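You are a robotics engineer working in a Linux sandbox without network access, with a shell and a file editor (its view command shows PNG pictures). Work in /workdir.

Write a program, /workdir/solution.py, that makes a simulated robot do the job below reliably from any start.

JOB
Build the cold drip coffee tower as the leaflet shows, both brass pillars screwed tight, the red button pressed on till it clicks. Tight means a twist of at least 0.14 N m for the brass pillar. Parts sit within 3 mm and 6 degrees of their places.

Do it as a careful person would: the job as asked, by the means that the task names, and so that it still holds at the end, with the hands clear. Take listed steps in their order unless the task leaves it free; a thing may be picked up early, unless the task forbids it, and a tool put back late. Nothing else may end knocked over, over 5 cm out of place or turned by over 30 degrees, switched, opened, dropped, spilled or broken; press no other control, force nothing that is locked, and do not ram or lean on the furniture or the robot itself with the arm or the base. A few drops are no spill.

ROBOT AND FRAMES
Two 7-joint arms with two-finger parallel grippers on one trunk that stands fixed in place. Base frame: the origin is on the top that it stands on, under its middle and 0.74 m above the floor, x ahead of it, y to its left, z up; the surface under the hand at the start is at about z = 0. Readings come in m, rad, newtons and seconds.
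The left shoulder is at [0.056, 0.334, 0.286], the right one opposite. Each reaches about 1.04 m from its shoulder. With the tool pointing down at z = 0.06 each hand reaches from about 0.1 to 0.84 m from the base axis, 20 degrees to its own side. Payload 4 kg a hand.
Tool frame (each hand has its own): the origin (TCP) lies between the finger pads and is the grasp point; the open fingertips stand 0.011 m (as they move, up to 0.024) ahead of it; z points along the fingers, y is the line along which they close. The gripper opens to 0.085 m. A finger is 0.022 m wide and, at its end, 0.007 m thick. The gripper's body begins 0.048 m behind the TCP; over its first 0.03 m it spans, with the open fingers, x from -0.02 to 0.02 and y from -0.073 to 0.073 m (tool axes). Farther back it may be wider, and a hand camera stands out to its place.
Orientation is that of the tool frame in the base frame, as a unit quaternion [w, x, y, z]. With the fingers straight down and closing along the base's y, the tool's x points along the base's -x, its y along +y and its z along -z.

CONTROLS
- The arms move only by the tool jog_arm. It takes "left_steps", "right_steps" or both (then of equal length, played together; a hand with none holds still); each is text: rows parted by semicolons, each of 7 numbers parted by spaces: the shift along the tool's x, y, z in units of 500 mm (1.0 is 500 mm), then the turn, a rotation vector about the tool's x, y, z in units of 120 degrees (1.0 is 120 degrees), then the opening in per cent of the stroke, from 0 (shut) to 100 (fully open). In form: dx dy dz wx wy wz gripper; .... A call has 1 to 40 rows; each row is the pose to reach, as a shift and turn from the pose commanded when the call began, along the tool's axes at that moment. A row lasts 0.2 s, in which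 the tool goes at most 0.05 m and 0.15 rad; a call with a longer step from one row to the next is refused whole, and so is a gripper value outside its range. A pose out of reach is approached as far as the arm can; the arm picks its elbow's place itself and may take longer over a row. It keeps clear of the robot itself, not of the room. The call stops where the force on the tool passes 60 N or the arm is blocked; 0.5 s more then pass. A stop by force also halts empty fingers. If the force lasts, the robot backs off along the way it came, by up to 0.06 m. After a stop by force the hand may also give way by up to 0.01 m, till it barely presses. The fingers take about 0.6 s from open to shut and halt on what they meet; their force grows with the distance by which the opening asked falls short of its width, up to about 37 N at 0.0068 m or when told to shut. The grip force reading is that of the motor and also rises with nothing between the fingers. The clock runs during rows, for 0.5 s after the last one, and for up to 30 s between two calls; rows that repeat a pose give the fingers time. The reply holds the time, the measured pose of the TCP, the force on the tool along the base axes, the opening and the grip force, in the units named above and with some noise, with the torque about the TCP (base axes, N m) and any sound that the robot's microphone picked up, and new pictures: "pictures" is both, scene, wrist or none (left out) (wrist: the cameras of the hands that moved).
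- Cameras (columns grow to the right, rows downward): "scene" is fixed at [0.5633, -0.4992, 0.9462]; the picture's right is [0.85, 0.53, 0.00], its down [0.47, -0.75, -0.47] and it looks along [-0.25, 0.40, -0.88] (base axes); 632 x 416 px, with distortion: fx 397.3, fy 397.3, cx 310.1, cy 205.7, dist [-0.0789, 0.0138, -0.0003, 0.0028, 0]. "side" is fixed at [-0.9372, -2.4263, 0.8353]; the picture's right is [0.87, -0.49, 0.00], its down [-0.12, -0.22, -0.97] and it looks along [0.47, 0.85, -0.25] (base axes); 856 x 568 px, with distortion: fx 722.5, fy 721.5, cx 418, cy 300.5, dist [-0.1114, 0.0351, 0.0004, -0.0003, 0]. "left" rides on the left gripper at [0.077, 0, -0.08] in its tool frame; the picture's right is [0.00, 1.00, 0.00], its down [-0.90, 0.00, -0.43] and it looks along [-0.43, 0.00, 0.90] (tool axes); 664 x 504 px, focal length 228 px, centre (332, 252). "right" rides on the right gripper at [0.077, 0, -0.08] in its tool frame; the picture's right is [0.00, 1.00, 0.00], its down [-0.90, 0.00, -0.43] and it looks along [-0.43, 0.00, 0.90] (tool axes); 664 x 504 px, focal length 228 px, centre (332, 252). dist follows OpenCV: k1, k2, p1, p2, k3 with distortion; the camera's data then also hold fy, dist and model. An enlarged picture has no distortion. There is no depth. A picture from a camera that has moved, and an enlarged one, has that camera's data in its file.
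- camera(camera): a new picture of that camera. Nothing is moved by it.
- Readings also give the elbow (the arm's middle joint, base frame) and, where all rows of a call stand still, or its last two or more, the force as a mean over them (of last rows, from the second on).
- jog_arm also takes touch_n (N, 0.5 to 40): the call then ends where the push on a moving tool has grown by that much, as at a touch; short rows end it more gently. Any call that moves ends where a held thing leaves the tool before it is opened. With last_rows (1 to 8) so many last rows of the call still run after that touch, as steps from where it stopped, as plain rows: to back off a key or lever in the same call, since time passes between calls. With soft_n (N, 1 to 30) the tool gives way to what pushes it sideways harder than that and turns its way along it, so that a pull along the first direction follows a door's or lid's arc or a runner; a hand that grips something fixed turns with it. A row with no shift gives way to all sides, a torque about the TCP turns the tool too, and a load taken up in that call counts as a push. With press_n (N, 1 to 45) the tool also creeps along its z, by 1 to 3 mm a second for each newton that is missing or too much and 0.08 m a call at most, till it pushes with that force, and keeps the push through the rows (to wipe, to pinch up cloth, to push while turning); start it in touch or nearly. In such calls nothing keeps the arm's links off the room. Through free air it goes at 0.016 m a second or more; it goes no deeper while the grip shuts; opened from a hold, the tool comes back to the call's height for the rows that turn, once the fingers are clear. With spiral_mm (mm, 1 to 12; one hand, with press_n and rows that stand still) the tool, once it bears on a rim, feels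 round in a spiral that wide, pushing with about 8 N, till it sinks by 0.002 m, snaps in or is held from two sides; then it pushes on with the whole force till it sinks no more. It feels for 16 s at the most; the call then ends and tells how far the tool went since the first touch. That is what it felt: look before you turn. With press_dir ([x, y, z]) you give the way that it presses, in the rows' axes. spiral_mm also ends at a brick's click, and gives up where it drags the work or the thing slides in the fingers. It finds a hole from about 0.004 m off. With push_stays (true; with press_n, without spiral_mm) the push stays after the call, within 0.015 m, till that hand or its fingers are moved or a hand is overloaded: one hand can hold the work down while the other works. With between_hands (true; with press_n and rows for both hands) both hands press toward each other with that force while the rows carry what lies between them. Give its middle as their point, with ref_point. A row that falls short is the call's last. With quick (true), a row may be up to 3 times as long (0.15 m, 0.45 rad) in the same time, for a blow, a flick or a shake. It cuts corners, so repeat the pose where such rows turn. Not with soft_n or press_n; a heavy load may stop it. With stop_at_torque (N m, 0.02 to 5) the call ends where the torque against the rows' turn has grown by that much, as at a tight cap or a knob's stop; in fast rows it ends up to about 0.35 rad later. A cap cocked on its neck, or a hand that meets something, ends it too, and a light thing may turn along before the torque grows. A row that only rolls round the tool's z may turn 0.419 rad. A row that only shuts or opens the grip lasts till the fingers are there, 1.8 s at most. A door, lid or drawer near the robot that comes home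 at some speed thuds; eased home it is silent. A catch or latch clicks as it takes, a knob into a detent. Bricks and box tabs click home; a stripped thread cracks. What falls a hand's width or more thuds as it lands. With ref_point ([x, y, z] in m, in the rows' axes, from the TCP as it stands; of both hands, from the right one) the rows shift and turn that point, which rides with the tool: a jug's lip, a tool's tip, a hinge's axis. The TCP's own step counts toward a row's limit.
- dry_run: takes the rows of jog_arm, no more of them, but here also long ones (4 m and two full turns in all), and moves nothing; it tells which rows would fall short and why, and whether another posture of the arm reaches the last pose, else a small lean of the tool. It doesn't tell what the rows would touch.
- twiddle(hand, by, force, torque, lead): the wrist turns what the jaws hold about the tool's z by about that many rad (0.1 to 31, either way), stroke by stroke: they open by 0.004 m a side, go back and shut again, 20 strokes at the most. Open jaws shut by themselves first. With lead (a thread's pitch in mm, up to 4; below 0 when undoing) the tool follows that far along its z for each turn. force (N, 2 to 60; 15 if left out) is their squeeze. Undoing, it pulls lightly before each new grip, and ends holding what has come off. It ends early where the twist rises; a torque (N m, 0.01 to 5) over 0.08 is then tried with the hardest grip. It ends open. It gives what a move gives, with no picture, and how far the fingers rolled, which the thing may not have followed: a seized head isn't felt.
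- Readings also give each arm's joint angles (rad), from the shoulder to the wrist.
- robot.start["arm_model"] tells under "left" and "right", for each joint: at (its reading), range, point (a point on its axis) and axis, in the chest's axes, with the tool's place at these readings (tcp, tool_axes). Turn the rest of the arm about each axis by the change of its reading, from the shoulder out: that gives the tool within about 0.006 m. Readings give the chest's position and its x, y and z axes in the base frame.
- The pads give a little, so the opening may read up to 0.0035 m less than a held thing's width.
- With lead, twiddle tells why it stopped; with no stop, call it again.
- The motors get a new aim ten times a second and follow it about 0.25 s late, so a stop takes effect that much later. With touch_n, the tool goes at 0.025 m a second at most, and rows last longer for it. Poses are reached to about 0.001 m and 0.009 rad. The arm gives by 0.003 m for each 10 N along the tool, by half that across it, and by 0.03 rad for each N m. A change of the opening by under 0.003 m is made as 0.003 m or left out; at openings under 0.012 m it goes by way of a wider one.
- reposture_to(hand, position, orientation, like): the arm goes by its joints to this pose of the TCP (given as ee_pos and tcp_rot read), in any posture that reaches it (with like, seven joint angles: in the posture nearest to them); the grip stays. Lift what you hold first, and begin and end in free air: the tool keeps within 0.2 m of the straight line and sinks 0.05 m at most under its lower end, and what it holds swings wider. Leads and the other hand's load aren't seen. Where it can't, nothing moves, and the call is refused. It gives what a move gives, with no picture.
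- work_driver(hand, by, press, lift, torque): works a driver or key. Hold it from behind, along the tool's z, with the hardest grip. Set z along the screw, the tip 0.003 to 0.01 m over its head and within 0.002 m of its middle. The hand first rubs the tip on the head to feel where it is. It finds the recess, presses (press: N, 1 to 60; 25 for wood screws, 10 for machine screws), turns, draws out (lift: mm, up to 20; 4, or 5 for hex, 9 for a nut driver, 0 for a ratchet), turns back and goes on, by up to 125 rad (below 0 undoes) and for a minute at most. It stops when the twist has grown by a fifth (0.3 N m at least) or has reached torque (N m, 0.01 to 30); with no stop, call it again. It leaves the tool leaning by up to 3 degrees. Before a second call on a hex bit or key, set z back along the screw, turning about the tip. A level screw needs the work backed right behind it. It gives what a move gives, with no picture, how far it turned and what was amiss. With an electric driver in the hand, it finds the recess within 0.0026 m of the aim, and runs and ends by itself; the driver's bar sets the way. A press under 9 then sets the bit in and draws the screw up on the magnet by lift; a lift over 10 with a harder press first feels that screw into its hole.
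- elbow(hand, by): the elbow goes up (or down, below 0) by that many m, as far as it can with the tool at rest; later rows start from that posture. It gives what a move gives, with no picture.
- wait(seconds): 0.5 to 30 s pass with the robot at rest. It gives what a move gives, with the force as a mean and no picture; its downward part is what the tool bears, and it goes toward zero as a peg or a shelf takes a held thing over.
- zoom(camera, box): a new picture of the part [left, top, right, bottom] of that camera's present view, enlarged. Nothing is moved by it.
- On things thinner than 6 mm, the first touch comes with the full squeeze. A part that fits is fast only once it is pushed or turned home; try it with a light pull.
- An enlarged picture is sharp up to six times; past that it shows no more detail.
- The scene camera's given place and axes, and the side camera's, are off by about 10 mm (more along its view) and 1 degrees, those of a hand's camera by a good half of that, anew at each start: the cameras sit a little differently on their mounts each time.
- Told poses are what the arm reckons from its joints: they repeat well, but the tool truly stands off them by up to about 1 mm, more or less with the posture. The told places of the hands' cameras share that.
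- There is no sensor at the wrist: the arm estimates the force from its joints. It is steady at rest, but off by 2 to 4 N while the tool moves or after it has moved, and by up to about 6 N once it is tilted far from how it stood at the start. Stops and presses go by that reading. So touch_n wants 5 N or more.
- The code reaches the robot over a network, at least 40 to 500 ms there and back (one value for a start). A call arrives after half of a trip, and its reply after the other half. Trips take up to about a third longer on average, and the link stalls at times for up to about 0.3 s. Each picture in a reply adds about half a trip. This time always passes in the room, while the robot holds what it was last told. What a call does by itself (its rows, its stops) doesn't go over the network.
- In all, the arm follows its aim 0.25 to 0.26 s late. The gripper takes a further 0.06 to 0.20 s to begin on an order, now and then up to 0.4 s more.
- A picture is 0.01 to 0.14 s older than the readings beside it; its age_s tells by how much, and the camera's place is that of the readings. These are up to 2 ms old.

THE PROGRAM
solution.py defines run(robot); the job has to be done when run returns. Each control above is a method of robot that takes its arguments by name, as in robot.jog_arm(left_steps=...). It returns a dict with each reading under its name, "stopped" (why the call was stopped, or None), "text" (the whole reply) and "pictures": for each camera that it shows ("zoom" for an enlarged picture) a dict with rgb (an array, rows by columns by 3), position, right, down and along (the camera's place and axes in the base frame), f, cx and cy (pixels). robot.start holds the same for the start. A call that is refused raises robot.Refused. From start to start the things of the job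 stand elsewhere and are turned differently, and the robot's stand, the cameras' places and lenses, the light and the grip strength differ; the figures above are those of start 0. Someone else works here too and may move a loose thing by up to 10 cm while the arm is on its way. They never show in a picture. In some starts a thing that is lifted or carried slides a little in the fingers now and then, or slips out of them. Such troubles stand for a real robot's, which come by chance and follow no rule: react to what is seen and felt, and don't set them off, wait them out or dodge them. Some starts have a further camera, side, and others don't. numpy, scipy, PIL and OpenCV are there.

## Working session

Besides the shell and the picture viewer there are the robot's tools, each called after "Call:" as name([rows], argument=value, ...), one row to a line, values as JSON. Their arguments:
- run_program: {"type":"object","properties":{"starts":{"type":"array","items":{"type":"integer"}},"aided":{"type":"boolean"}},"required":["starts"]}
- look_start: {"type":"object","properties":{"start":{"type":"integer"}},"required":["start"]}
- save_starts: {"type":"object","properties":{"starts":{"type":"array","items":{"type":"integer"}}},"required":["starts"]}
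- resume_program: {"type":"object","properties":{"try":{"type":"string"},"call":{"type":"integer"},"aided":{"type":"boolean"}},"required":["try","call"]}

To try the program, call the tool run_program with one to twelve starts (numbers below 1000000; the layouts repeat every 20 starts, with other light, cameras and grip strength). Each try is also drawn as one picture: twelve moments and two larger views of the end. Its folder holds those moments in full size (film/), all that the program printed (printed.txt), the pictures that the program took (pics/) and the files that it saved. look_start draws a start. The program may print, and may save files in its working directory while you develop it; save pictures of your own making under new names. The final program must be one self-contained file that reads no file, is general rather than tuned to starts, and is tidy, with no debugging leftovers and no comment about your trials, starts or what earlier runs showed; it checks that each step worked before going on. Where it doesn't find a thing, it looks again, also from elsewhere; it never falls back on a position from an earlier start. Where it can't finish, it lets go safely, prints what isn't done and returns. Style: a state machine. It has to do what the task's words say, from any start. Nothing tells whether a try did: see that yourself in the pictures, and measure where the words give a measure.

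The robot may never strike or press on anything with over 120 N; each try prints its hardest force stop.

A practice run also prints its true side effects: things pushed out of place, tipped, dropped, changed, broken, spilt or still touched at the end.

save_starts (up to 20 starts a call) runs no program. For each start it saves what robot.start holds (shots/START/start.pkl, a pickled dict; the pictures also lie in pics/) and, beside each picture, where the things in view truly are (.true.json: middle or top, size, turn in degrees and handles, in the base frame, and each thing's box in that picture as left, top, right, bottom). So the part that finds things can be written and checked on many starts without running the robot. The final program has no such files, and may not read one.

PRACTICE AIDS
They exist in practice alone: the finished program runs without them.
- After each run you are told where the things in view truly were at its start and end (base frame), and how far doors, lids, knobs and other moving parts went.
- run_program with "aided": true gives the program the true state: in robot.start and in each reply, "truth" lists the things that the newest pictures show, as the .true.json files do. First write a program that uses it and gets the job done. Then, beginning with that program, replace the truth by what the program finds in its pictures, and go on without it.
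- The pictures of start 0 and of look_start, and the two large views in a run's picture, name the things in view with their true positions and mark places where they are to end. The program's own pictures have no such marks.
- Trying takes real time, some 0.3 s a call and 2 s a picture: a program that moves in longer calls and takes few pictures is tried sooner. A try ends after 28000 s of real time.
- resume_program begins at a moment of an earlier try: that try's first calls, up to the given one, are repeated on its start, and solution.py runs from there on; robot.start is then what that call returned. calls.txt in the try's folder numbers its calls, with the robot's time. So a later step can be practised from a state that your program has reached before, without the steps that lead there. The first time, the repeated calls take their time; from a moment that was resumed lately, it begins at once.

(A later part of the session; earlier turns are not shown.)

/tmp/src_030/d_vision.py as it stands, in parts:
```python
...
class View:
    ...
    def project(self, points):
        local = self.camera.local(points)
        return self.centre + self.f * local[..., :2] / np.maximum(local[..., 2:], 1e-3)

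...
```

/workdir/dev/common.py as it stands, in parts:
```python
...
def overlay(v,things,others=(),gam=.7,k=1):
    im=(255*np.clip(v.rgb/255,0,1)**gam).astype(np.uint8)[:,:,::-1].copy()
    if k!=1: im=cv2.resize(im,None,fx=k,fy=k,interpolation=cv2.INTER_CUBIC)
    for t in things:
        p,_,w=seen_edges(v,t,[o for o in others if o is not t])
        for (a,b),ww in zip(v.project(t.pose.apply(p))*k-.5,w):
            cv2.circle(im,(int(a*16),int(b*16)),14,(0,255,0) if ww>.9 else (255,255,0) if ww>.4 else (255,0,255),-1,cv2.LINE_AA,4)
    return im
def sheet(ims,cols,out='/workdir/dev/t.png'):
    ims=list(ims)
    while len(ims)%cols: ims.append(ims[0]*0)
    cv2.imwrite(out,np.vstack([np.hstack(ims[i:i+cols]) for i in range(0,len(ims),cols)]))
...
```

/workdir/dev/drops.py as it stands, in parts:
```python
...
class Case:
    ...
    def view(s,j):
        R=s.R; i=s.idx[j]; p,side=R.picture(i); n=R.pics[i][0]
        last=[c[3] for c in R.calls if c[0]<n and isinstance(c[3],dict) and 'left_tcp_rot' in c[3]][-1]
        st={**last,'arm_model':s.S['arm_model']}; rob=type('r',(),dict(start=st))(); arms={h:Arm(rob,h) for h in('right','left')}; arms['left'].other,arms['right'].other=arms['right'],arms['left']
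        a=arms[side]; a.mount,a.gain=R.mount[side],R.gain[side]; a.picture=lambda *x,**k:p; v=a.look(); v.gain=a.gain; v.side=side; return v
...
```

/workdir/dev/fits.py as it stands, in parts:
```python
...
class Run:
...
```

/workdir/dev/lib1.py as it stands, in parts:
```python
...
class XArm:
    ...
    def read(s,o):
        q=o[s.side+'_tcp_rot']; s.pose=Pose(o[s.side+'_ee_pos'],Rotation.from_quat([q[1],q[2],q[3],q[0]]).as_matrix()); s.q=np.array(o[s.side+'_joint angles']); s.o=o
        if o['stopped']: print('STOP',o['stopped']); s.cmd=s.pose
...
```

```bash
cd /workdir && wc -l src/* && cat src/l_lookout.py
```

```text
   122 src/a_geometry.py
   100 src/b_chain.py
   223 src/c_shapes.py
    60 src/c_sparts.py
   204 src/d_vision.py
   123 src/e_fit.py
   189 src/f_search.py
   177 src/g_arm.py
   144 src/h_room.py
    74 src/i_steps.py
   115 src/j_scene.py
   161 src/k_plans.py
   295 src/l_lookout.py
   388 src/m_job.py
  2375 total


# ------------------------------------------------------------------- looking

SURVEY_POSES = {"right": ((0.40, -0.08, -20), (0.47, -0.33, -45), (0.27, -0.42, -110), (0.20, -0.13, -70)),
                "left": ((0.38, 0.14, 15), (0.47, 0.33, 45), (0.19, 0.18, 70))}
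SURVEY_CHANGES = (0, 0, 0), (0.05, 0.06, 35), (-0.03, -0.05, -30)
PARKING = (0.45, 0.36), (0.36, 0.42), (0.45, 0.22), (0.17, 0.62)
MOVED_AT_MOST = 0.13
ALL_ROUND = 0, 45, -45, 90, -90, 135, -135, 180


def camera_at(place, yaw, lean):
    """The pose of the tool that has its camera at a place."""
    axes = tool_axes(yaw, lean)
    return Pose(place - axes @ HAND_CAMERA.p, axes)


class Lookout:
    """Takes the pictures, and keeps the scene true to them."""

    def __init__(self, arms, scene):
        self.arms, self.scene = arms, scene
        self.changes = itertools.cycle(SURVEY_CHANGES)

    # ................................................... placing the cameras

    def bring(self, arm, goal, gap=TRAVEL_GAP):
        """Brings an empty hand to a pose, if there is a free way."""
        room = self.scene.room(arm)
        if norm(goal.p - arm.aim.p) > 0.04 or norm(goal.R - arm.aim.R).sum() > 0.3:
            found = room.gap(goal, FULL_OPENING) > gap and room.reaches(goal) and room.route([(goal, FULL_OPENING, ())])
            if not found:
                return False
            arm.travel(found[1], FULL_OPENING)
        room.raise_elbow()
        return True

    def park(self, arm, spot=None):
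        """Puts an idle hand high up on its own side, if need be as far as can be from a spot."""
        places = [x * EX + y * arm.outward + 0.42 * UP for x, y in PARKING]
        if spot is not None:
            places.sort(key=lambda place: -norm((np.linspace(arm.chain.shoulder, place, 6)[2:] - spot)[:, :2]).min())
        return any(self.bring(arm, camera_at(place, arm.outward[1] * yaw, 0)) for place in places for yaw in (0.8, -0.8))

    def watch(self, arm, spot):
        """Puts an idle hand aside, where its camera sees a spot of the tower."""
        posts = self.scene.tower["base"].pose.yaw
        bearings = arm.outward[1] * np.radians([90, 75, 105, 60])
        return any(self.bring(arm, camera_at(spot * [1, 1, 0] + 0.33 * heading(bearing) + UP * max(0.23, spot[2] + 0.1),
                                             bearing + np.pi, np.radians(22)), 0.025)
                   for bearing in sorted(bearings, key=lambda bearing: abs(np.sin(bearing - posts)) < 0.35))

    def overview(self):
        """Views of the whole table from above, each time from other places."""
        views, change = [], np.array(next(self.changes))
        for arm in self.arms:
            if self.scene.things():
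                self.park(arm.other)
            for x, y, yaw in SURVEY_POSES[arm.side] + change * [1, arm.outward[1], arm.outward[1]]:
                place = np.array([x, y, 0.4])
                if self.bring(arm, camera_at(place, np.radians(yaw), np.radians(-8)), 0):
                    views += [arm.look(), arm.look(place * [1, 1, 0], 0.2)]
        return views

    def look_closer(self, thing):
        """An enlarged view of a thing from above, by a free hand."""
        for arm in self.free_arms(thing.middle):
            seen = (arm.pose * HAND_CAMERA).local(thing.middle)
            in_view = seen[2] < 0.3 and abs(seen[0]) < 0.6 * seen[2] and -0.9 * seen[2] < seen[1] < 0.1 * seen[2]
            if in_view or self.hover(arm, thing.middle, ALL_ROUND):
                return [arm.look(thing.middle, thing.shape.size + 0.015)]
        return []

    def look_round(self, spot):
        """Views of the table round a spot, from two places above it."""
        for arm in self.free_arms(spot):
            views = [arm.look(*zoom) for turns in (ALL_ROUND, (135, -135, 90, -90)) if self.hover(arm, spot, turns)
                     for zoom in ((), (spot, 0.12))]
            if views:
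                return views
        return [arm.look() for arm in self.arms]

    def free_arms(self, spot):
        return sorted((arm for arm in self.arms if not arm.load), key=lambda arm: norm(arm.chain.shoulder - spot))

    def hover(self, arm, spot, turns):
        """Puts an empty hand's camera over a spot, after the first of the turns (degrees) that leaves it room."""
        yaw = Pose(R=arm.pose.R @ POINTING_DOWN).yaw
        return any(self.bring(arm, camera_at(spot + UP * height - 0.05 * heading(way), way, 0))
                   for height in (0.26, 0.34) for way in yaw + np.radians(turns))

    # ............................................................ loose parts

    def survey(self):
        """Finds what stands on the table and isn't known yet. Returns the kinds that are still missing."""
        scene, views, missing = self.scene, self.overview(), list(SEARCH_ORDER)
        if not scene.things():
            scene.low, scene.high = table_bounds(views)
        for thing in scene.things():
            missing.remove(thing.kind)
        for kind in tuple(missing):
            thing = self.seek(kind, views, scene.low, scene.high, scene.things())
            if thing:
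                scene.add(thing)
                missing.remove(kind)
        return missing

    def seek(self, kind, views, low, high, others, fallen=False, level=None):
        """Finds a thing between two corners of the table; where the views leave doubt, it looks closer."""
        for _ in range(3):
            thing, sure = Search(kind, views, others, fallen, level).best(low, high)
            if sure >= (0.6 if fallen else SURE):
                return thing
            if sure < 0.15 or kind in ("leaflet", "mat"):
                return None
            closer = self.look_closer(thing)
            if closer:
                thing, sure = Search(kind, closer + views * fallen, others, fallen, level).near(thing)
            if sure >= 0.3 and (closer or not fallen):
                return thing
            others = [*others, thing]
        return None

    def recheck(self, arm, part):
        """Looks whether a part and its neighbours are in their places. Tells whether one of them has moved."""
        scene, whole, changed = self.scene, arm.look(), False
        seen, sure = self.refind(part, [arm.look(part.middle, part.shape.size + 0.015)])
        missing = [part] if sure < LIKELY else []
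        if not missing:
            changed = norm(seen.middle - part.middle) > 0.008 or angle_between(seen.pose.axis, part.pose.axis) > 0.1
            scene.relocate(part, seen.pose)
        missing += [thing for thing in (*scene.loose, scene.platform) if thing is not part
                    and norm(thing.middle - part.middle) < 0.22 and is_gone(thing, whole, scene.things(thing))]
        for thing in missing:
            if thing is scene.platform:
                changed |= self.track_tower(arm)
                continue
            seen = self.seek(thing.kind, [whole], *scene.around(thing.middle, MOVED_AT_MOST), scene.things(thing),
                             fallen=thing is part)
            if seen:
                changed |= thing is part or norm(seen.middle - thing.middle) > 0.008
                scene.relocate(thing, seen.pose)
            elif thing is part:
                scene.loose.remove(part)
                scene.lost_at = part.middle
                raise Trouble("it is no longer where it was")
        return changed

    def refit(self, part, views):
        """A loose part, fitted at its known place, and its evidence."""
        others = self.scene.things(part)
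        leeway = leeway_of([0.002, 0.002, 0.0007], 0.02 * (part.pose.tilt > 0.01), 0.02 * (not part.shape.round))
        seen = fit(part, views, leeway, others)
        return seen, evidence(seen, views, others)

    def refind(self, part, views):
        """The same, at that place or near it, either end up; unless it shows plainly, it may also have fallen over."""
        def rated(seen, sure, favour=0.0):
            return (seen, sure), rating(seen, sure, views, others) + favour

        others, level = self.scene.things(part), self.scene.off_support(part) and part.bottom
        found = [rated(*self.refit(part, views), 0.03)]
        for fallen in (False, True):
            if not fallen or likeliest(found)[1] < PLAIN:
                found.append(rated(*Search(part.kind, views, others, fallen, level).near(part)))
        seen = likeliest(found)[0][0]
        if part.shape.round and part.kind != "rod":
            seen = seen.at(seen.pose.turned(seen.pose.R[:, 0] * np.pi, seen.middle))
            seen = fit(seen, views, leeway_of([0.002, 0.002, 0.0007]), others)
            found.append(rated(seen, evidence(seen, views, others), -0.03))
        return likeliest(found)[0]

    def measure_part(self, arm, part):
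        """Measures a loose part from just before the fingers. Tells whether it is there."""
        seen, sure = self.refit(part, [arm.look(part.middle, part.shape.size + 0.005)])
        if sure >= LIKELY:
            part.pose = seen.pose
        return sure >= LIKELY

    def find_anew(self, kind, former):
        """Looks for a lost part: in its former place, round the place where it was lost, on the tower's boards,
        then all over the table."""
        scene, place = self.scene, self.scene.lost_at
        scene.lost_at = None
        if place is not None:
            views = self.look_round(place * [1, 1, 0])
            thing, sure = self.refit(former, nearest_views(views, former, 2))
            if sure >= SURE:
                return thing
            areas = [(*scene.around(place, 0.2), None)]
            areas += [(*scene.around(board.middle, 0.08), board.pose.p[2] + 2 * board.shape.bodies[0].half[2])
                      for board in scene.boards if norm((board.middle - place)[:2]) < 0.15]
            for low, high, level in areas:
                thing = self.seek(kind, views, low, high, scene.things(), fallen=True, level=level)
                if thing:
                    return thing
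        views = self.overview()
        if kind == "rod" and not any(thing.kind == "socket" for thing in scene.fixed):
            kind = "stand"
        return self.seek(kind, views, scene.low, scene.high, scene.things(), fallen=True)

    # .............................................................. the tower

    def refit_tower(self, arm, enough, *new_parts):
        """Corrects the tower's known place a little, if it shows there with enough evidence. Tells whether it does."""
        platform = self.scene.platform
        views, others = [arm.look(platform.middle, 0.1)], [*self.scene.things(platform), *new_parts]
        seen = fit(platform, views, leeway_of([0.003, 0.003, 0.001], 0, 0.04), others)
        shows = evidence(seen, views, others) > enough
        if shows:
            self.scene.move_tower(platform, seen.pose)
        return shows

    def track_tower(self, arm):
        """Brings the tower's known place up to date. Tells whether it has moved much."""
        scene, platform = self.scene, self.scene.platform
        if self.refit_tower(arm, 0.15) or self.refit_tower(arm.other, SURE):
            return False
        search = Search(platform.kind, [each.look() for each in self.arms], [*scene.fixed, *scene.loose],
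                        level=platform.pose.p[2])
        seen, sure = search.best(*scene.around(platform.middle, MOVED_AT_MOST))
        if sure < LIKELY:
            raise Trouble("the tower is not to be seen")
        scene.move_tower(platform, seen.pose.turned(UP * np.pi * (seen.pose.R[:, 0] @ platform.pose.R[:, 0] < 0)))
        return True

    def measure_mate(self, arm, mate):
        """Where the mate's spot is, from close by."""
        thing = self.scene.tower[mate.step]
        point, radius = mate.focus
        views, spread = [arm.look(thing.pose.apply(point), radius + 0.005)], 0.003 if thing.kind == "rod" else 0.001
        seen = fit(thing, views, leeway_of([spread, spread, 0.0007]), self.scene.things(thing), mate.focus)
        return seen.pose.apply(point)

    def side_view(self, arm, thing):
        """The other hand's view of a thing over the tower, shifted to agree with this hand's measure of the tower."""
        platform = self.scene.platform
        view = arm.other.look((thing.middle + platform.middle) / 2, norm(thing.middle - platform.middle) / 2 + 0.06)
        seen = fit(platform, [view.masked(thing)], leeway_of(0.002), self.scene.things(platform))
        return view.shifted(platform.pose.p - seen.pose.p)

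    def measure_load(self, arm, from_side=False):
        """Sees whether the part has slid in the fingers; with the other hand's view, also just how it sits there."""
        held = arm.held
        views = [arm.look(held.middle - 0.008 * UP, held.shape.size + 0.016, load=False)]
        views += [self.side_view(arm, held)] if from_side else []
        seen = fit_load(held, views, self.scene.things(), arm.slid)
        arm.load, arm.slid = held.at(arm.pose.inverse() * seen.pose), arm.slid + (held.middle - seen.middle)[2]

    def inspect(self, arm, part, widely):
        """The part as both hands see it at its place on the tower, or widely round that, and how surely."""
        views, others = [arm.look(part.middle, part.shape.size + 0.012), self.side_view(arm, part)], self.scene.things()
        spin = 0.02 * (not part.shape.round)
        found = [fit(part, views, leeway_of([0.0015, 0.0015, 0.003], 0.04, spin), others)]
        found += [fit(part.at(part.pose.lifted(up)), views, leeway_of(0.004, 0.12, 3 * spin), others)
                  for up in (0.003, 0.01, 0.02) if widely]
        return likeliest((seen, evidence(seen, views, others)) for seen in found)


def fit_load(held, views, others, slid):
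    """A held part as the views show it, the holding hand's first. It is known to have slid so far already."""
    grip, closing = GRIPS[held.kind], unit(views[0].tool.R[:, 1] * [1, 1, 0])
    axes = np.column_stack([np.cross(closing, UP), closing, UP])
    lever = held.middle - held.pose.apply(UP * (slid + (grip.tips + 4) * MM))
    guesses = [(0, 0.7, 2.2), (0, 2, 2.2), (-0.007, 2, 2.2)] if views[1:] else [(0, 0.4, 0.6)]
    if held.kind != "rod":
        guesses += [(slide - slid, 0.7, 2.2) for slide in np.arange(0.004, grip.span, 0.007)]
    elif slide := slide_of_cap(held, views[0], closing, np.arange(-0.003, grip.span, 0.0002) - slid):
        guesses = [(slide, 0.7, 2.2)]
    found = []
    for slide, aside, down in guesses:
        leeway = leeway_of(np.array([aside, 0.4, down]) * MM, [0.006, 0.06 if slide or slid > 0.003 else 0.02],
                           0.005 * (not held.shape.round), axes, lever)
        seen = fit(held.at(held.pose.lifted(-slide)), views, leeway, others)
        found.append((seen if slide or views[1:] else held, evidence(seen, views, others) - 0.06 * bool(found)))
    return likeliest(found)[0]


def slide_of_cap(rod, view, closing, slides):
    """Which of the slides, if any, the rod has made: only the little disc on its top tells that."""
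    angles = 2 * np.pi * spread(24, 1)
    rim = rod.pose.apply(swept(rod.shape.bodies[0].outline[-2], angles))
    normals = image_normals(view, rim, swept((1, 0), angles + np.pi / 2) @ rod.pose.R.T)[1]
    plain = np.max([edge_response(view.edge_tensor(1), view.project(rim + aside - UP * slides[:, None, None]), normals)
                    .mean(axis=1) for aside in np.linspace(-closing, closing, 13) * 1.2 * MM], axis=0)
    return slides[np.argmax(plain)] * (plain.max() > max(0.3, 0.07 + plain[np.abs(slides) < 0.004].max(initial=0)))


def is_gone(thing, view, others):
    """Whether the view shows the thing's place plainly, without the thing."""
    skin = thing.pose.apply(thing.shape.skin(thing.pose.local(view.camera.p)))
    if len(skin) == 0 or in_sight(view, skin, others).mean() < 0.8:
        return False
    return evidence(fit(thing, [view], leeway_of([0.002, 0.002, 0.001]), others), [view], others) < 0.15
```

```bash
cd /workdir && cat src/f_search.py src/e_fit.py; cat src/c_sparts.py
```

```text
# ------------------------------------------------------------ finding things

SUPPORTS = "mat", "socket", "ring"
ON_BARS = "coaster", "deck"
BOARD_TILTS = [*(EX * roll for roll in np.radians(np.arange(-40, 41, 10))), *(EY * pitch for pitch in (-0.12, 0.12))]
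ROBOT_FEET = np.array([(0.06, 0.33), (0, 0), (0.06, -0.33)])


def nearest_views(views, thing, count):
    """The views that show the thing largest."""
    views = [view for view in views if view.camera.local(thing.middle)[2] > 0.03 and view.shows(
        view.project(thing.middle), -thing.shape.size / view.pixel_size(thing.middle))]
    return sorted(views, key=lambda view: norm(view.camera.p - thing.middle) / view.f
                  * (1 + view.hides(thing.middle) + ~view.shows(view.project(thing.middle))))[:count]


def likeliest(found):
    """The best of some pairs of a thing and its evidence."""
    return max(found, key=lambda each: each[1], default=(None, 0))


def merit(edges, colour, seen):
    return edges * np.sqrt(np.clip(colour / 0.6, 0, 1)) * np.minimum(seen / 0.55, 1)


def evidence(thing, views, others=(), focus=None):
    """How surely (0 to 1) the views show the thing where it is thought to be, by its edges and colour."""
    edges, colours, seen = 0.0, [], [1e-6]
    for view in views:
        eye = thing.pose.local(view.camera.p)
        points, _, _, weights = thing.shape.edges(eye)
        whole = weights[norm(points - focus[0]) < focus[1]].sum() if focus else weights.sum()
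        points, tangents, weights = seen_edges(view, thing, others, focus)
        if len(points) > 3:
            uv, normals = image_normals(view, thing.pose.apply(points), tangents @ thing.pose.R.T)
            tensor = view.edge_tensor(max(1, 0.3 * MM / view.pixel_size(thing.middle)))
            edges += edge_response(tensor, uv[None], normals)[0] @ weights / whole
            seen.append(weights.sum() / whole)
        skin = thing.pose.apply(thing.shape.skin(eye))
        skin = skin[in_sight(view, skin, others) > 0.5]
        if len(skin):
            colours.extend(likeness(sample(view.tones, view.project(skin)[None])[0], COLOURS[thing.kind]))
    return merit(edges / sum(seen), np.mean(colours or [0.3]), max(seen))


def rating(thing, sure, views, others):
    """A thing's evidence, weighed with that of its end toward the camera, which tells how a squat one is turned."""
    shape = thing.shape
    if not views or not shape.round or shape.height > 3 * shape.radius:
        return sure
    end = 2 * shape.middle * (thing.pose.local(views[0].camera.p)[2] > shape.middle[2])
    return (2 * sure + evidence(thing, views[:1], others, (end, 0.965 * shape.radius))) / 3


class Search:
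    """Looks in some views for a thing of one kind, among the things that are known already.

    A fallen thing may lie any way up. With a level it rests at that height, else on the table or a mat.
    """

    def __init__(self, kind, views, others, fallen=False, level=None):
        self.kind, self.shape, self.views, self.others = kind, SHAPES[kind], views, others
        self.fallen, self.level = fallen, level
        self.step = float(np.clip(0.1 * self.shape.radius + 0.0015, 0.002, 0.012))
        blocks = [block for other in others if other.kind not in SUPPORTS
                  for block in map(other.pose.apply, other.shape.clouds) if block[:, 2].max() > (level or 0) + 3 * MM]
        self.maps = {}
        for view in views:
            unexplained = np.float32((view.free == FAR) & (view.depth_before(blocks) == FAR))
            unexplained = cv2.erode(unexplained, np.ones((5, 5)))
            unexplained[[0, -1]], unexplained[:, [0, -1]] = 0, 0
            self.maps[view] = np.uint8(255 * cv2.merge([unexplained, unexplained * likeness(view.tones, COLOURS[kind])]))

    def best(self, low, high):
        """The likeliest thing between two corners of the table, and its evidence."""
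        return likeliest(each for each in map(self.near, self._guesses(low, high)) if self._vacant(each[0].middle))

    def _attitudes(self, tilted):
        """The ways in which the thing may be turned."""
        if not self.shape.round:
            spins = np.radians([-3, 0, 3] if self.kind in ("leaflet", "mat") else np.arange(0, 180, 7.5))
            return [turn(UP * spin) @ turn(-EY * np.pi / 3 * (self.kind == "leaflet")) for spin in spins]
        tilts = [(0.0, 1)] + [(0.28, 8), (0.52, 12)][:(tilted and self.shape.radius > 0.02) * (1 + self.fallen)]
        if self.fallen:
            tilts += [(tilt, 1 + int(np.sin(tilt) * 450 * self.shape.size + 8 * (tilt < 3)))
                      for tilt in self.shape.fallen_tilts()]
        return [turn(heading(angle) * tilt) for tilt, count in tilts for angle in 2 * np.pi * np.arange(count) / count]

    def _guesses(self, low, high):
        """The few places where a coarse scan makes the thing likeliest."""
        grid = ground_grid(low, high, self.step)
        colour = np.zeros(grid.shape[:2] + (2,), np.float32)
        for view in self.views:
            for height in (0.2, 0.6):
                uv = view.project(grid + UP * ((self.level or 0.006) + height * self.shape.height))
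                colour += sample(self.maps[view], uv) / np.float32(255)
        colour = cv2.blur(colour[:, :, 1] / (colour[:, :, 0] + 0.5), (3, 3))
        likely = (cv2.dilate(np.uint8(colour > 0.15), np.ones((7, 7))) > 0) & self._vacant(grid)
        scored = []
        for i, j in np.ndindex(*-(-np.array(likely.shape) // 16)):
            tile = np.s_[16 * i:16 * i + 16, 16 * j:16 * j + 16]
            if likely[tile].any():
                scored += [self._scan(axes, grid[tile][likely[tile]], self.step, 3) for axes in self._attitudes(False)]
        guesses = []
        for thing, _ in sorted(scored, key=lambda each: -each[1]):
            if len(guesses) < 4 and all(norm(thing.middle - other.middle) > 4 * self.step for other in guesses):
                guesses.append(thing)
        return guesses

    def near(self, guess):
        """The guess after a finer scan and a fit, and its evidence."""
        near = ground_grid((-3 * self.step,) * 2, (3 * self.step,) * 2, self.step / 2).reshape(-1, 3)
        if self.shape.round:
            attitudes, rests, spins = self._attitudes(True), [guess.pose.R] * (guess.pose.tilt > 0.5), (-8, -4, 4, 8)
        else:
            rests = [turn(UP * guess.pose.yaw) @ turn(tilt) for tilt in BOARD_TILTS] if self.fallen else [guess.pose.R]
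            attitudes, spins = [], (-4, -2, 0, 2, 4)
        attitudes += [turn(UP * spin) @ rest for spin in np.radians(spins) for rest in rests]
        scored = [self._scan(axes, near + guess.middle * [1, 1, 0], self.step / 2, 4) for axes in attitudes]
        found = []
        for thing, _ in sorted(scored, key=lambda each: 1.6 * self._oddness(each[0]) - each[1])[:2 + 2 * self.fallen]:
            views, free = nearest_views(self.views, thing, 4), self.fallen or self._oddness(thing) > 0
            leeway = leeway_of([self.step / 2, self.step / 2, 0.004 if free else 0.001], 0.1 * free,
                               0.03 * (not self.shape.round))
            seen = fit(thing, views, leeway, self.others)
            sure = evidence(seen, views, self.others) - self._oddness(thing)
            found.append(((seen, sure), rating(seen, sure, views * self.fallen, self.others)))
        return likeliest(found)[0]

    def _oddness(self, thing):
        """What is taken off the evidence for a thing that doesn't stand upright, and more if it is on its head."""
        return (self.shape.round or self.fallen) * (0.03 * (thing.pose.tilt > 0.01) + 0.1 * (thing.pose.tilt > 3))

    def _scan(self, axes, places, step, view_count):
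        """The best of the places (of its middle, seen from above) for the thing turned that way, and its merit."""
        thing = Thing(self.kind, Pose(-axes @ self.shape.middle, axes))
        level = self.level or support_height(self.others, places, self.kind)[:, None]
        shifts = places + UP * (level - thing.bottom)
        centre = shifts.mean(axis=0)
        edges, seen, colour = 0.0, [np.full(len(shifts), 1e-6)], np.zeros((len(shifts), 2))
        for view in nearest_views(self.views, thing.at(thing.pose.moved(centre)), view_count):
            eye = thing.pose.local(view.camera.p - centre)
            points, tangents, _, weights = (some(rows, 90) for rows in self.shape.edges(eye))
            points, skin = thing.pose.apply(points), thing.pose.apply(some(self.shape.skin(eye), 20))
            normals = image_normals(view, points + centre, tangents @ axes.T)[1]
            uv = view.project(np.concatenate([points, skin]) + shifts[:, None])
            shown = sample(self.maps[view], uv) / np.float32(255)
            weights = shown[:, :len(points), 0] * weights / weights.sum()
            tensor = view.edge_tensor(max(1, 0.5 * step / view.pixel_size(centre)))
            edges += np.sum(edge_response(tensor, uv[:, :len(points)], normals) * weights, axis=1)
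            seen.append(weights.sum(axis=1))
            colour += shown[:, len(points):].sum(axis=1)
        merits = merit(edges / sum(seen), colour[:, 1] / (colour[:, 0] + 1), np.max(seen, axis=0))
        return thing.at(thing.pose.moved(shifts[np.argmax(merits)])), merits.max()

    def _vacant(self, places):
        """Whether the thing's middle can be at each of the places, for all the other things."""
        vacant = np.all(norm(places[..., None, :2] - ROBOT_FEET) > 0.055, axis=-1) | (self.kind in ("leaflet", "mat"))
        for other in self.others:
            if self.level and (other.top < self.level + MM or other.kind == "base"):
                continue
            if other.kind == self.kind or other.kind not in SUPPORTS and other.pose.tilt < 0.5:
                vacant &= other.shape.outside(other.pose.local(places)) > min(0.3 * self.shape.radius, 0.02)
        return vacant


def support_height(things, places, kind):
    """The height at which a thing of that kind rests at each of the places."""
    height = np.zeros(len(places))
    for mat in things:
        if mat.kind == "mat" != kind:
            on_it = np.all(np.abs(mat.pose.local(places))[:, :2] < mat.shape.bodies[0].half[:2], axis=1)
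            height[on_it] = mat.shape.height + 0.008 * (kind in ON_BARS)
    return height


def table_bounds(views):
    """The corners of the wooden top."""
    grid = ground_grid((-0.06, -0.8), (0.9, 0.9), 0.01)
    wooden, seen = np.zeros((2,) + grid.shape[:2])
    for view in views:
        uv = view.project(grid)
        shown = view.shows(uv) & ~view.hides(grid)
        wooden, seen = wooden + shown * likeness(sample(view.tones, uv), WOOD), seen + shown
    wooden = cv2.morphologyEx(np.uint8(wooden > 0.35 * seen + 0.01), cv2.MORPH_OPEN, np.ones((3, 3))) > 0
    x, y = grid[wooden.sum(axis=1) > 10, 0, 0], grid[0, wooden.sum(axis=0) > 10, 1]
    return np.array([x.min(), y.min()]), np.array([x.max(), y.max()])


# ------------------------------------------------------------- fitting shapes

SIZE_ERROR = 0.4 * MM


class Thing:
    """A shape at a pose."""

    def __init__(self, kind, pose):
        self.kind, self.shape, self.pose = kind, SHAPES[kind], pose

    @property
    def middle(self):
        return self.pose.apply(self.shape.middle)

    @property
    def bottom(self):
        return self.pose.apply(self.shape.points)[:, 2].min()

    @property
    def top(self):
        return self.pose.apply(self.shape.points)[:, 2].max()

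    def at(self, pose):
        return Thing(self.kind, pose)

    def covers(self, points, eye):
        """Which of the points this thing hides from the eye."""
        rays, middle = eye - points, self.middle - points
        along = np.clip(np.sum(middle * rays, axis=1) / np.sum(rays * rays, axis=1), 0, 1)
        near = norm(middle - along[:, None] * rays) < self.shape.size
        if near.any():
            near[near] = self.shape.blocks(self.pose.local(points[near]), self.pose.local(eye))
        return near


def in_sight(view, points, others):
    """For each point: 1 in plain sight, less behind glass, 0 where it is hidden or out of the picture."""
    sight = 1.0 * (view.shows(view.project(points)) & ~view.hides(points))
    for other in others:
        sight[other.covers(points, view.camera.p)] *= 0.2 * other.shape.clear
    return sight


def seen_edges(view, thing, others=(), focus=None):
    """The thing's edges that the view should show, in the thing's frame: points, tangents, weights.

    A focus is a point of the thing and a radius; edges beyond it are left out.
    """
    points, tangents, outward, weights = thing.shape.edges(thing.pose.local(view.camera.p))
    weights = weights * in_sight(view, thing.pose.apply(points + 0.3 * MM * outward), others)
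    if focus:
        weights = weights * (norm(points - focus[0]) < focus[1])
    return points[weights > 0], tangents[weights > 0], weights[weights > 0]


def snap(thing, views, leeway, others, focus):
    """The shift (in units of the leeway) at which the thing's edges show best, and the step of that search."""
    spans = np.maximum(norm(leeway[:3, :3].T), 1e-9)
    step = max(spans.max() / 5, 0.4 * MM)
    grid = np.meshgrid(*[np.arange(-int(2.2 * span / step), int(2.2 * span / step) + 1) * step / span for span in spans])
    grid = np.stack(grid, axis=-1).reshape(-1, 3)
    score = -0.008 * np.sum(grid ** 2, axis=1)
    for view in views:
        points, tangents, weights = (some(rows, 150) for rows in seen_edges(view, thing, others, focus))
        if len(points) > 3:
            points = thing.pose.apply(points)
            normals = image_normals(view, points, tangents @ thing.pose.R.T)[1]
            tensor = view.edge_tensor(max(1, 0.5 * step / view.pixel_size(points[0])))
            responses = [edge_response(tensor, view.project(points + shifts[:, None]), normals) @ weights
                         for shifts in np.array_split(grid @ leeway[:3, :3].T, 1 + len(grid) // 500)]
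            score += np.concatenate(responses) / (weights.sum() + 10)
    return grid[np.argmax(score)], step


def fit(thing, views, leeway, others=(), focus=None):
    """The thing, moved so that its edges lie on those of the pictures.

    The leeway's columns are the moves (shift, then turn about its middle) that its pose is likely off by.
    The thing may also look a little larger or smaller than its shape says.
    """
    def placed(amounts):
        change = leeway @ amounts
        return thing.at(thing.pose.turned(change[3:], thing.middle).moved(change[:3]))

    shift, step = snap(thing, views, leeway, others, focus)
    moved = np.append(shift, np.zeros(3))
    pixels = [view.pixel_size(thing.middle) for view in views]
    finest = max(1.3 * min(pixels), 0.3 * MM)
    widest = max(1.5 * step, thing.shape.size * norm(leeway[3:].T).max(), finest)
    for width in np.append(np.geomspace(widest, finest, 4), finest):
        A, b, now = np.eye(7), np.append(-moved, 0), placed(moved)
        pull = b.copy()
        for view, pixel in zip(views, pixels):
            points, tangents, weights = seen_edges(view, now, others, focus)
            if len(points) < 4:
                continue
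            points, span = now.pose.apply(points), max(width / pixel, 1.3)
            uv, normals = image_normals(view, points, tangents @ now.pose.R.T)
            found, plain = find_edges(view, uv, normals, span)
            J, swelling = edge_jacobian(view, points, normals, now.middle), points - points.mean(axis=0)
            J = np.column_stack([J @ leeway, np.sum(J[:, :3] * swelling, axis=1) * SIZE_ERROR / norm(swelling).mean()])
            noise = np.hypot(0.5 * span, 0.3 * MM / pixel) * np.sqrt(1 + weights @ plain / 40)
            change = np.zeros(7)
            for _ in range(3):
                trust = weights * plain / (1 + ((found - J @ change) / (0.4 * span)) ** 2) / noise ** 2
                here = J.T @ (J * trust[:, None]), J.T @ (trust * found)
                change = np.linalg.solve(np.eye(7) + here[0], here[1] + pull)
            A, b = A + here[0], b + here[1]
        moved = moved + np.linalg.solve(A, b)[:6]
    return placed(moved)


def leeway_of(shift, tilt=0.0, spin=0.0, axes=np.eye(3), lever=np.zeros(3)):
    """The leeway of a pose: shifts (m) along the axes, turns (rad) about the first two and the third.

    The lever leads from the point about which the thing turns to its middle.
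    """
    leeway = np.kron(np.eye(2), axes) * np.concatenate([np.broadcast_to(shift, 3), np.broadcast_to(tilt, 2), [spin]])
    leeway[:3, 3:] = np.cross(leeway[3:, 3:].T, lever).T
    return leeway


SPAN = 58
SHAPES = {
    "leaflet": Shape(Slab(297, 420, 1)),
    "mat": Shape(Slab(230, 290, 8)),
    "socket": Shape(Lathe(0, 0, 11.5, 0, 11.5, 24, 3, 24, 3, 1, 0, 1)),
    "stand": Shape(Lathe(0, 0, 11.5, 0, 11.5, 24, 2.65, 24, 2.65, 83.3, 1.45, 85, 0, 85)),
    "ring": Shape(Lathe(0, 0, 14.1, 0, 14.1, 12, 5.4, 12, 5.4, 1, 0, 1)),
    "base": Shape(Slab(156.8, 88, 18), Lathe(35, 18, 33.5, 18, 33.5, 20.3, 30.4, 20.3, 30.4, 18, 29, 18),
                  *[Lathe(10, 18, 8.9, 18, 8.9, 99.5, 8.3, 100, 4, 100, 4, 119.2, 3, 121, 0, 121, at=x)
                    for x in (-SPAN, SPAN)]),
    "coaster": Shape(Lathe(0, 0, 28.2, 0, 29, 0.8, 29, 9, 26, 9, 25.5, 6.2, 0, 6.2)),
    "carafe": Shape(Lathe(0, 0, 23.6, 0, 24.6, 1, 24.6, 4.5, 28, 10, 28, 36.4, 21.5, 49, 21.5, 56, 19, 56, 19, 50,
                          25.5, 37, 25.5, 9, 22.7, 4, 0, 4), clear=True),
    "collar": Shape(Lathe(12, 0, 16.5, 0, 17.9, 1.4, 17.9, 6, 23, 6, 23, 14, 6.9, 14, 6.9, 0, 12, 0)),
    "deck": Shape(Slab(152, 60, 8, [(0, 21.2), (-SPAN, 4.5), (SPAN, 4.5)])),
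    "pillar": Shape(Lathe(0, 18, 4.35, 18, 4.35, 0, 9, 0, 9, 65.8, 8, 66.8, 4, 66.8, 4, 86, 3.1, 87, 0, 87)),
    "chamber": Shape(Lathe(0, 0, 18.8, 0, 20.5, 2, 20.5, 14, 26, 14, 26, 18, 21, 18, 21, 52, 18.5, 52, 18.5, 4,
                           0, 4), clear=True),
    "filter": Shape(Lathe(0, 0, 16, 0, 17, 1, 17, 4, 2.45, 4, 2.45, 32, 5, 32, 6, 33, 6, 43, 4.8, 44, 0, 44)),
    "spreader": Shape(Lathe(0, 5, 13.5, 5, 13.5, 0, 16.3, 0, 17.8, 1.5, 17.8, 6, 23, 6, 23, 13, 22, 14, 0, 14)),
    "finial": Shape(Lathe(0, 14, 4.35, 14, 4.35, 0, 8.5, 0, 9, 0.5, 9, 13.6, 8, 19, 3, 23, 0, 23)),
    "seat": Shape(Lathe(0, 0, 3, 0, 5, 2, 5, 12, 19.5, 12, 20.7, 13.3, 20.7, 22.2, 27, 22.2, 27, 26.2, 10, 26.2,
                        10, 39, 8.8, 40, 4.2, 40, 3.2, 38.5, 3.2, 20, 0, 20)),
    "rod": Shape(Lathe(0, 0, 1.45, 0, 2.65, 1.4, 2.65, 83.3, 1.45, 85, 0, 85)),
    "tank": Shape(Lathe(20, 0, 27, 0, 29, 2, 29, 46, 26.9, 46, 26.9, 4, 10.8, 4, 10.8, 0, 20, 0), clear=True),
    "lid": Shape(Lathe(12, 6, 22, 6, 22, 0, 24.8, 0, 25.9, 1.4, 25.9, 7, 29, 7, 29, 10.4, 9.8, 10.4, 9.8, 20.4,
                       4.4, 20.4, 3.4, 19.4, 3.4, 7, 4.4, 6, 12, 6)),
    "button": Shape(Lathe(0, 8.6, 2.9, 8.6, 2.9, 0.6, 3.5, 0, 8, 0, 8, 8.7, 7, 10, 8, 11.2, 8, 14, 6, 16, 0, 16)),
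}

# Each kind's colour (lightness, red against green, green against blue) in the shade and in the sheen,
# and how far it may stray from the line between them.
GREY = (0.065, 0.02)
BLACK = (4.15, *GREY), (4.5, *GREY), (0.22, 0.05, 0.04)
WALNUT = (4.4, 0.232, 0.125), (4.95, 0.185, 0.06), (0.18, 0.045, 0.025)
WOOD = (4.7, 0.215, 0.16), (5.0, 0.215, 0.155), (0.3, 0.04, 0.035)
COLOURS = {
    "leaflet": ((5.3, 0.08, 0.04), (5.5, 0.08, 0.04), (0.2, 0.04, 0.04)),
    "mat": ((4.9, *GREY), (5.1, *GREY), (0.25, 0.04, 0.03)),
    "socket": ((4.65, *GREY), (5.0, *GREY), (0.25, 0.04, 0.03)),
    "stand": ((4.65, *GREY), (5.0, *GREY), (0.25, 0.04, 0.03)),
    "ring": ((4.75, *GREY), (5.1, *GREY), (0.25, 0.04, 0.03)),
    "base": ((4.35, *GREY), (4.7, *GREY), (0.2, 0.04, 0.035)),
    "coaster": ((4.9, 0.275, 0.22), (5.2, 0.265, 0.21), (0.25, 0.04, 0.03)),
    "carafe": ((4.85, 0.07, 0.06), (5.15, 0.07, 0.06), (0.25, 0.07, 0.05)),
    "collar": ((4.65, 0.68, 0.175), (5.0, 0.68, 0.175), (0.3, 0.14, 0.07)),
    "deck": WALNUT,
    "pillar": ((4.45, 0.2, 0.28), (4.85, 0.25, 0.42), (0.4, 0.07, 0.09)),
    "chamber": ((4.45, 0.37, 0.25), (4.75, 0.37, 0.25), (0.25, 0.1, 0.08)),
    "filter": ((4.9, *GREY), (5.4, *GREY), (0.35, 0.05, 0.04)),
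    "spreader": ((5.45, 0.078, 0.035), (5.6, 0.078, 0.035), (0.2, 0.05, 0.04)),
    "finial": BLACK,
    "seat": BLACK,
    "rod": ((4.6, 0.085, 0.045), (5.2, 0.07, 0.03), (0.3, 0.06, 0.05)),
    "tank": ((4.5, -0.1, -0.045), (4.85, -0.1, -0.045), (0.3, 0.1, 0.06)),
    "lid": WALNUT,
    "button": ((4.4, 0.64, 0.04), (4.75, 0.6, 0.04), (0.35, 0.2, 0.07)),
}
```

```bash
cd /workdir && cat dev/fits.py dev/drops.py dev/common.py; ls runs/030_start109 | head -80
```

```text
"""rebuilds the views of the logged fits"""
exec(open('/workdir/dev/common.py').read())
def _T(t): return Thing(t[0],Pose(t[1],t[2]))
class Run:
    def __init__(s,r):
        s.d=f'/workdir/runs/{r}'; s.fits=pickle.load(open(s.d+'/fits.pkl','rb')); s.files=[f for f in sorted(glob.glob(s.d+'/pics/*.png'),key=lambda f:int(os.path.basename(f).split('_')[0])) if not os.path.basename(f).startswith('000_')]
        s.calls=pickle.load(open(s.d+'/calls.pkl','rb')); s.pics=[c for c in s.calls if c[1] in('zoom','camera')]
        S=list(pickle.load(open(s.d+'/snaps.pkl','rb')).values())[0]; s.mount={h:Pose(a[0],a[1]) for h,a in zip(('right','left'),S['arms'])}; s.gain={h:np.array(a[2]) for h,a in zip(('right','left'),S['arms'])}
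    def picture(s,i):
        c=s.pics[i]; p=dict(list(c[3]['pictures'].values())[0]); p['rgb']=cv2.imread(s.files[i])[:,:,::-1]; return p,c[2]['camera']
    def view(s,v):
        p,side=s.picture(v[0]); w=View(p,gain=v[3]); w.camera=Pose(v[1],v[2]); f=cv2.imdecode(np.frombuffer(v[4],np.uint8),-1)/np.float32(1e4); w.free=np.where(f>5.9,np.float32(FAR),f); w.side=side; w.gain=v[3]; return w
    def each(s,who):
        for f in s.fits:
            if f['who'] in who: yield f,_T(f['thing']),_T(f['out']),[s.view(v) for v in f['views']],[_T(t) for t in f['others']]
"""the forced drops of a batch as offline cases"""
exec(open('/workdir/dev/fits.py').read())
import re,ast
_NAMES={'coaster':'coaster','carafe':'glass carafe','collar':'collar','deck':'deck','finial':'finial','chamber':'chamber','filter':'filter','spreader':'spreader','seat':'seat','rod':'rod','tank':'water tank','lid':'lid','pillar':'brass pillar','button':'button'}
class Case:
    def __init__(s,R,name,n,state,at):
        s.R,s.name,s.n,s.state,s.at=R,name,n,state,at; s.kind=name.split()[-1]
        S=pickle.load(open(R.d+'/snaps.pkl','rb')); s.S=S[min([k for k in S if k>n],default=max(S))]; s.scene=sc=Scene(); T=lambda k,p,R:Thing(k,Pose(p,R))
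        sc.fixed=[T(*t) for t in s.S['fixed']]; sc.loose=[T(*t) for t in s.S['loose']]; sc.tower={k:T(*t) for k,t in s.S['tower'].items()}; sc.low,sc.high=np.array(s.S['low']),np.array(s.S['high'])
        s.idx=[i for i,c in enumerate(R.pics) if c[0]>n]; s.true=None
        for i in s.idx[:8]:
            for t in R.pics[i][3].get('truth',()):
                if _NAMES[s.kind] in t['name'] and 'centre' in t and s.true is None and all(norm(o.middle-t['centre'])>.006 for o in sc.things() if o.kind==s.kind): s.true=t
    def view(s,j):
        R=s.R; i=s.idx[j]; p,side=R.picture(i); n=R.pics[i][0]
        last=[c[3] for c in R.calls if c[0]<n and isinstance(c[3],dict) and 'left_tcp_rot' in c[3]][-1]
        st={**last,'arm_model':s.S['arm_model']}; rob=type('r',(),dict(start=st))(); arms={h:Arm(rob,h) for h in('right','left')}; arms['left'].other,arms['right'].other=arms['right'],arms['left']
        a=arms[side]; a.mount,a.gain=R.mount[side],R.gain[side]; a.picture=lambda *x,**k:p; v=a.look(); v.gain=a.gain; v.side=side; return v
    def __repr__(s): return f'{s.R.d[-2:]} {s.name} {s.state} at {(s.at*1000).round()} -> '+(f'{(np.array(s.true["centre"])*1000).round()} tilt {s.true["tilt"]} yaw {s.true["yaw"]}' if s.true else '?')
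def cases(pattern):
    for d in sorted(glob.glob(f'/workdir/runs/{pattern}')):
        R=Run(os.path.basename(d))
        for m in re.finditer(r'DROP (.*?) #(\d+) (\w+) row \d+ at \[(.*?)\]',open(d+'/log.txt').read()):
            yield Case(R,m[1],int(m[2]),m[3],np.array(m[4].split(),float)/1000)
import sys,glob,json,pickle,os,time
for _f in sorted(glob.glob('/workdir/src/*.py')): exec(compile(open(_f).read(),_f,'exec'))
np.set_printoptions(precision=3,suppress=True,linewidth=170)
def pic(f):
    j=json.load(open(f[:-3]+'json')); j['rgb']=cv2.imread(f)[:,:,::-1]
    if isinstance(j['right'],dict): j['arms']=dict(right=j['right'],left=j['left']); j['right']=np.cross(j['down'],j['along'])
    return j
def mstr(m): return np.r_[m.p*1000,np.degrees(turn_vector(m.R))]
_M={}
def mount_of(d,side):
    if (d,side) not in _M: _M[d,side]=calibrate([View(pic(f'{d}/pics/000_{side}.png')),View(pic(f'{d}/cal_{side}.png'))])[0]
    return _M[d,side]
def truth(s):
    return list({(t['name'],tuple(t['centre'])):t for f in glob.glob(f'/workdir/shots/{s%20}/pics/*.true.json') for t in json.load(open(f))['things']}.values())
def overlay(v,things,others=(),gam=.7,k=1):
    im=(255*np.clip(v.rgb/255,0,1)**gam).astype(np.uint8)[:,:,::-1].copy()
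    if k!=1: im=cv2.resize(im,None,fx=k,fy=k,interpolation=cv2.INTER_CUBIC)
    for t in things:
        p,_,w=seen_edges(v,t,[o for o in others if o is not t])
        for (a,b),ww in zip(v.project(t.pose.apply(p))*k-.5,w):
            cv2.circle(im,(int(a*16),int(b*16)),14,(0,255,0) if ww>.9 else (255,255,0) if ww>.4 else (255,0,255),-1,cv2.LINE_AA,4)
    return im
def sheet(ims,cols,out='/workdir/dev/t.png'):
    ims=list(ims)
    while len(ims)%cols: ims.append(ims[0]*0)
    cv2.imwrite(out,np.vstack([np.hstack(ims[i:i+cols]) for i in range(0,len(ims),cols)]))
def pstr(p): return f'{p.p*1000} tilt {np.degrees(p.axis[:2])} yaw {np.degrees(p.yaw):.2f}'
KIND={'drip tower base':'base','cork coaster':'coaster','glass carafe':'carafe','carafe collar':'collar','walnut deck':'deck','pillar finial':'finial','amber coffee chamber':'chamber','stem filter':'filter','drip spreader':'spreader','drip valve seat':'seat','valve rod':'rod','blue water tank':'tank','tank lid':'lid','brass pillar':'pillar'}
def true_things(s):
    out=[]
    for t in truth(s):
        k=KIND.get(t['name'],'button'); th=Thing(k,upright(np.array(t['centre'])-SHAPES[k].middle,np.radians(t['yaw']))); th.tilt=t['tilt']; out.append(th)
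    return out
def survey006(st):
    d=f'runs/006_start{st}/pics'; V=[]
    for side,z in(('right','001'),('left','002')):
        m=calibrate([View(pic(f'{d}/000_{side}.png')),View(pic(f'{d}/{z}_zoom.png'))])[0]
        g=white_balance(View(pic(f'{d}/000_{side}.png'),m)); V+=[View(pic(f),m,gain=g,robot_blocks=COLS) for f in sorted(glob.glob(f'{d}/0*_{side}.png'))]
    return V
def topview(V,z=0.008,x=(-.05,.8),y=(-.65,.75),res=.001):
    g=np.stack(np.meshgrid(np.arange(x[1],x[0],-res),np.arange(y[1],y[0],-res),[z],indexing='ij'),-1)[:,:,0]; acc=0;n=0
    for v in V:
        uv=v.project(g); w=(v.shows(uv)&~v.hides(g)&(v.camera.local(g)[...,2]>.05))/norm(g-v.camera.p)**14
        acc=acc+sample(v.rgb,uv)*w[...,None]; n=n+w
    im=(255*(acc/(n[...,None]+1e-9)/255)**.7).astype(np.uint8)[:,:,::-1].copy()
    for a in np.arange(-.6,.8,.1):
        r,c=int((x[1]-a)/res),int((y[1]-a)/res); cv2.line(im,(0,r),(9999,r),(255,0,255),1); cv2.line(im,(c,0),(c,9999),(255,0,255),1); cv2.putText(im,f'{a:.1f}',(c,10),0,.4,(0,0,255)); cv2.putText(im,f'{a:.1f}',(0,r),0,.4,(0,0,255))
    return im

COLS=[np.concatenate([swept((r,z),np.arange(12)*np.pi/6) for z in (z0,z0+.05)])+[x,y,0] for x,y,r,h in((.056,.334,.05,.35),(.056,-.334,.05,.35),(0,0,.06,.1)) for z0 in np.arange(0,h,.05)]
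calls.pkl
calls.txt
f032_refind_coaster1.jpg
f032_refind_coaster2.jpg
f034_measure_part_coaster3.jpg
f040_load_coaster.jpg
f042_load_coaster.jpg
f043_refit_tower_base4.jpg
f044_measure_mate_base5.jpg
f048_load_coaster.jpg
f048_side_view_base6.jpg
f055_inspect_coaster8.jpg
f055_side_view_base7.jpg
f059_refind_carafe10.jpg
f059_refind_carafe9.jpg
f061_measure_part_carafe11.jpg
f066_load_carafe.jpg
f068_load_carafe.jpg
f069_refit_tower_base12.jpg
f070_measure_mate_coaster13.jpg
f075_load_carafe.jpg
f075_side_view_base14.jpg
f082_inspect_carafe16.jpg
f082_side_view_base15.jpg
f086_refind_collar17.jpg
f086_refind_collar18.jpg
f088_measure_part_collar19.jpg
f093_load_collar.jpg
f095_load_collar.jpg
f096_refit_tower_base20.jpg
f097_measure_mate_carafe21.jpg
f101_load_collar.jpg
f101_side_view_base22.jpg
f108_inspect_collar24.jpg
f108_side_view_base23.jpg
f111_refind_deck25.jpg
f113_measure_part_deck26.jpg
f118_load_deck.jpg
f120_load_deck.jpg
f121_refit_tower_base27.jpg
f122_measure_mate_base28.jpg
f123_measure_mate_base29.jpg
f128_load_deck.jpg
f128_side_view_base30.jpg
f136_inspect_deck32.jpg
f136_side_view_base31.jpg
f141_refind_pillar33.jpg
f141_refind_pillar34.jpg
f143_measure_part_pillar35.jpg
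f148_load_pillar.jpg
f150_load_pillar.jpg
f151_refit_tower_deck36.jpg
f152_measure_mate_base37.jpg
f156_load_pillar.jpg
f156_side_view_deck38.jpg
f165_inspect_pillar40.jpg
f165_side_view_deck39.jpg
f169_refind_pillar41.jpg
f169_refind_pillar42.jpg
f171_measure_part_pillar43.jpg
f176_load_pillar.jpg
f178_load_pillar.jpg
f179_refit_tower_deck44.jpg
f180_measure_mate_base45.jpg
f184_load_pillar.jpg
f184_side_view_deck46.jpg
f193_inspect_pillar48.jpg
f193_side_view_deck47.jpg
f197_refind_chamber49.jpg
f197_refind_chamber50.jpg
f199_measure_part_chamber51.jpg
f204_load_chamber.jpg
f206_load_chamber.jpg
f207_refit_tower_deck52.jpg
f208_measure_mate_deck53.jpg
f212_load_chamber.jpg
f212_side_view_deck54.jpg
f219_inspect_chamber56.jpg
f219_side_view_deck55.jpg
f222_refind_filter57.jpg
```

```bash
cd /workdir && cat > /tmp/c109.py <<'E'
exec(open('/workdir/dev/drops.py').read())
R=Run('030_start109'); c=Case(R,'filter',231,'carry',np.array([.302,-.035,.267]))
V=[c.view(j) for j in range(6)]
E
cat > /tmp/a.py <<'E'
exec(open('/tmp/c109.py').read())
print([(R.pics[i][0],R.pics[i][1]) for i in c.idx[:8]])
print([v.rgb.shape for v in V])
P=np.array([.286,-.028,.012])
ims=[]
for v in V:
    im=overlay(v,[]); u=v.project(P); cv2.circle(im,(int(u[0]),int(u[1])),40,(0,0,255),1); ims.append(cv2.resize(im,(664,504)))
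sheet(ims,3)
E
python3 /tmp/a.py; grep -n "filter" runs/030_start109/printed.txt | tail -8
```

```text
[(234, 'camera'), (235, 'zoom'), (237, 'camera'), (238, 'zoom'), (239, 'zoom'), (240, 'zoom'), (241, 'zoom'), (243, 'zoom')]
[(504, 664, 3), (504, 664, 3), (504, 664, 3), (504, 664, 3), (504, 664, 3), (504, 664, 3)]
1:filter, carry: the filter slipped out of the fingers
2:filter, search: it is nowhere to be seen
3:filter, search: it is nowhere to be seen
4:filter, search: it is nowhere to be seen
5:filter, search: it is nowhere to be seen
6:Not done: filter, spreader, upper deck, first finial, second finial, seat, rod, tank, lid, button
```

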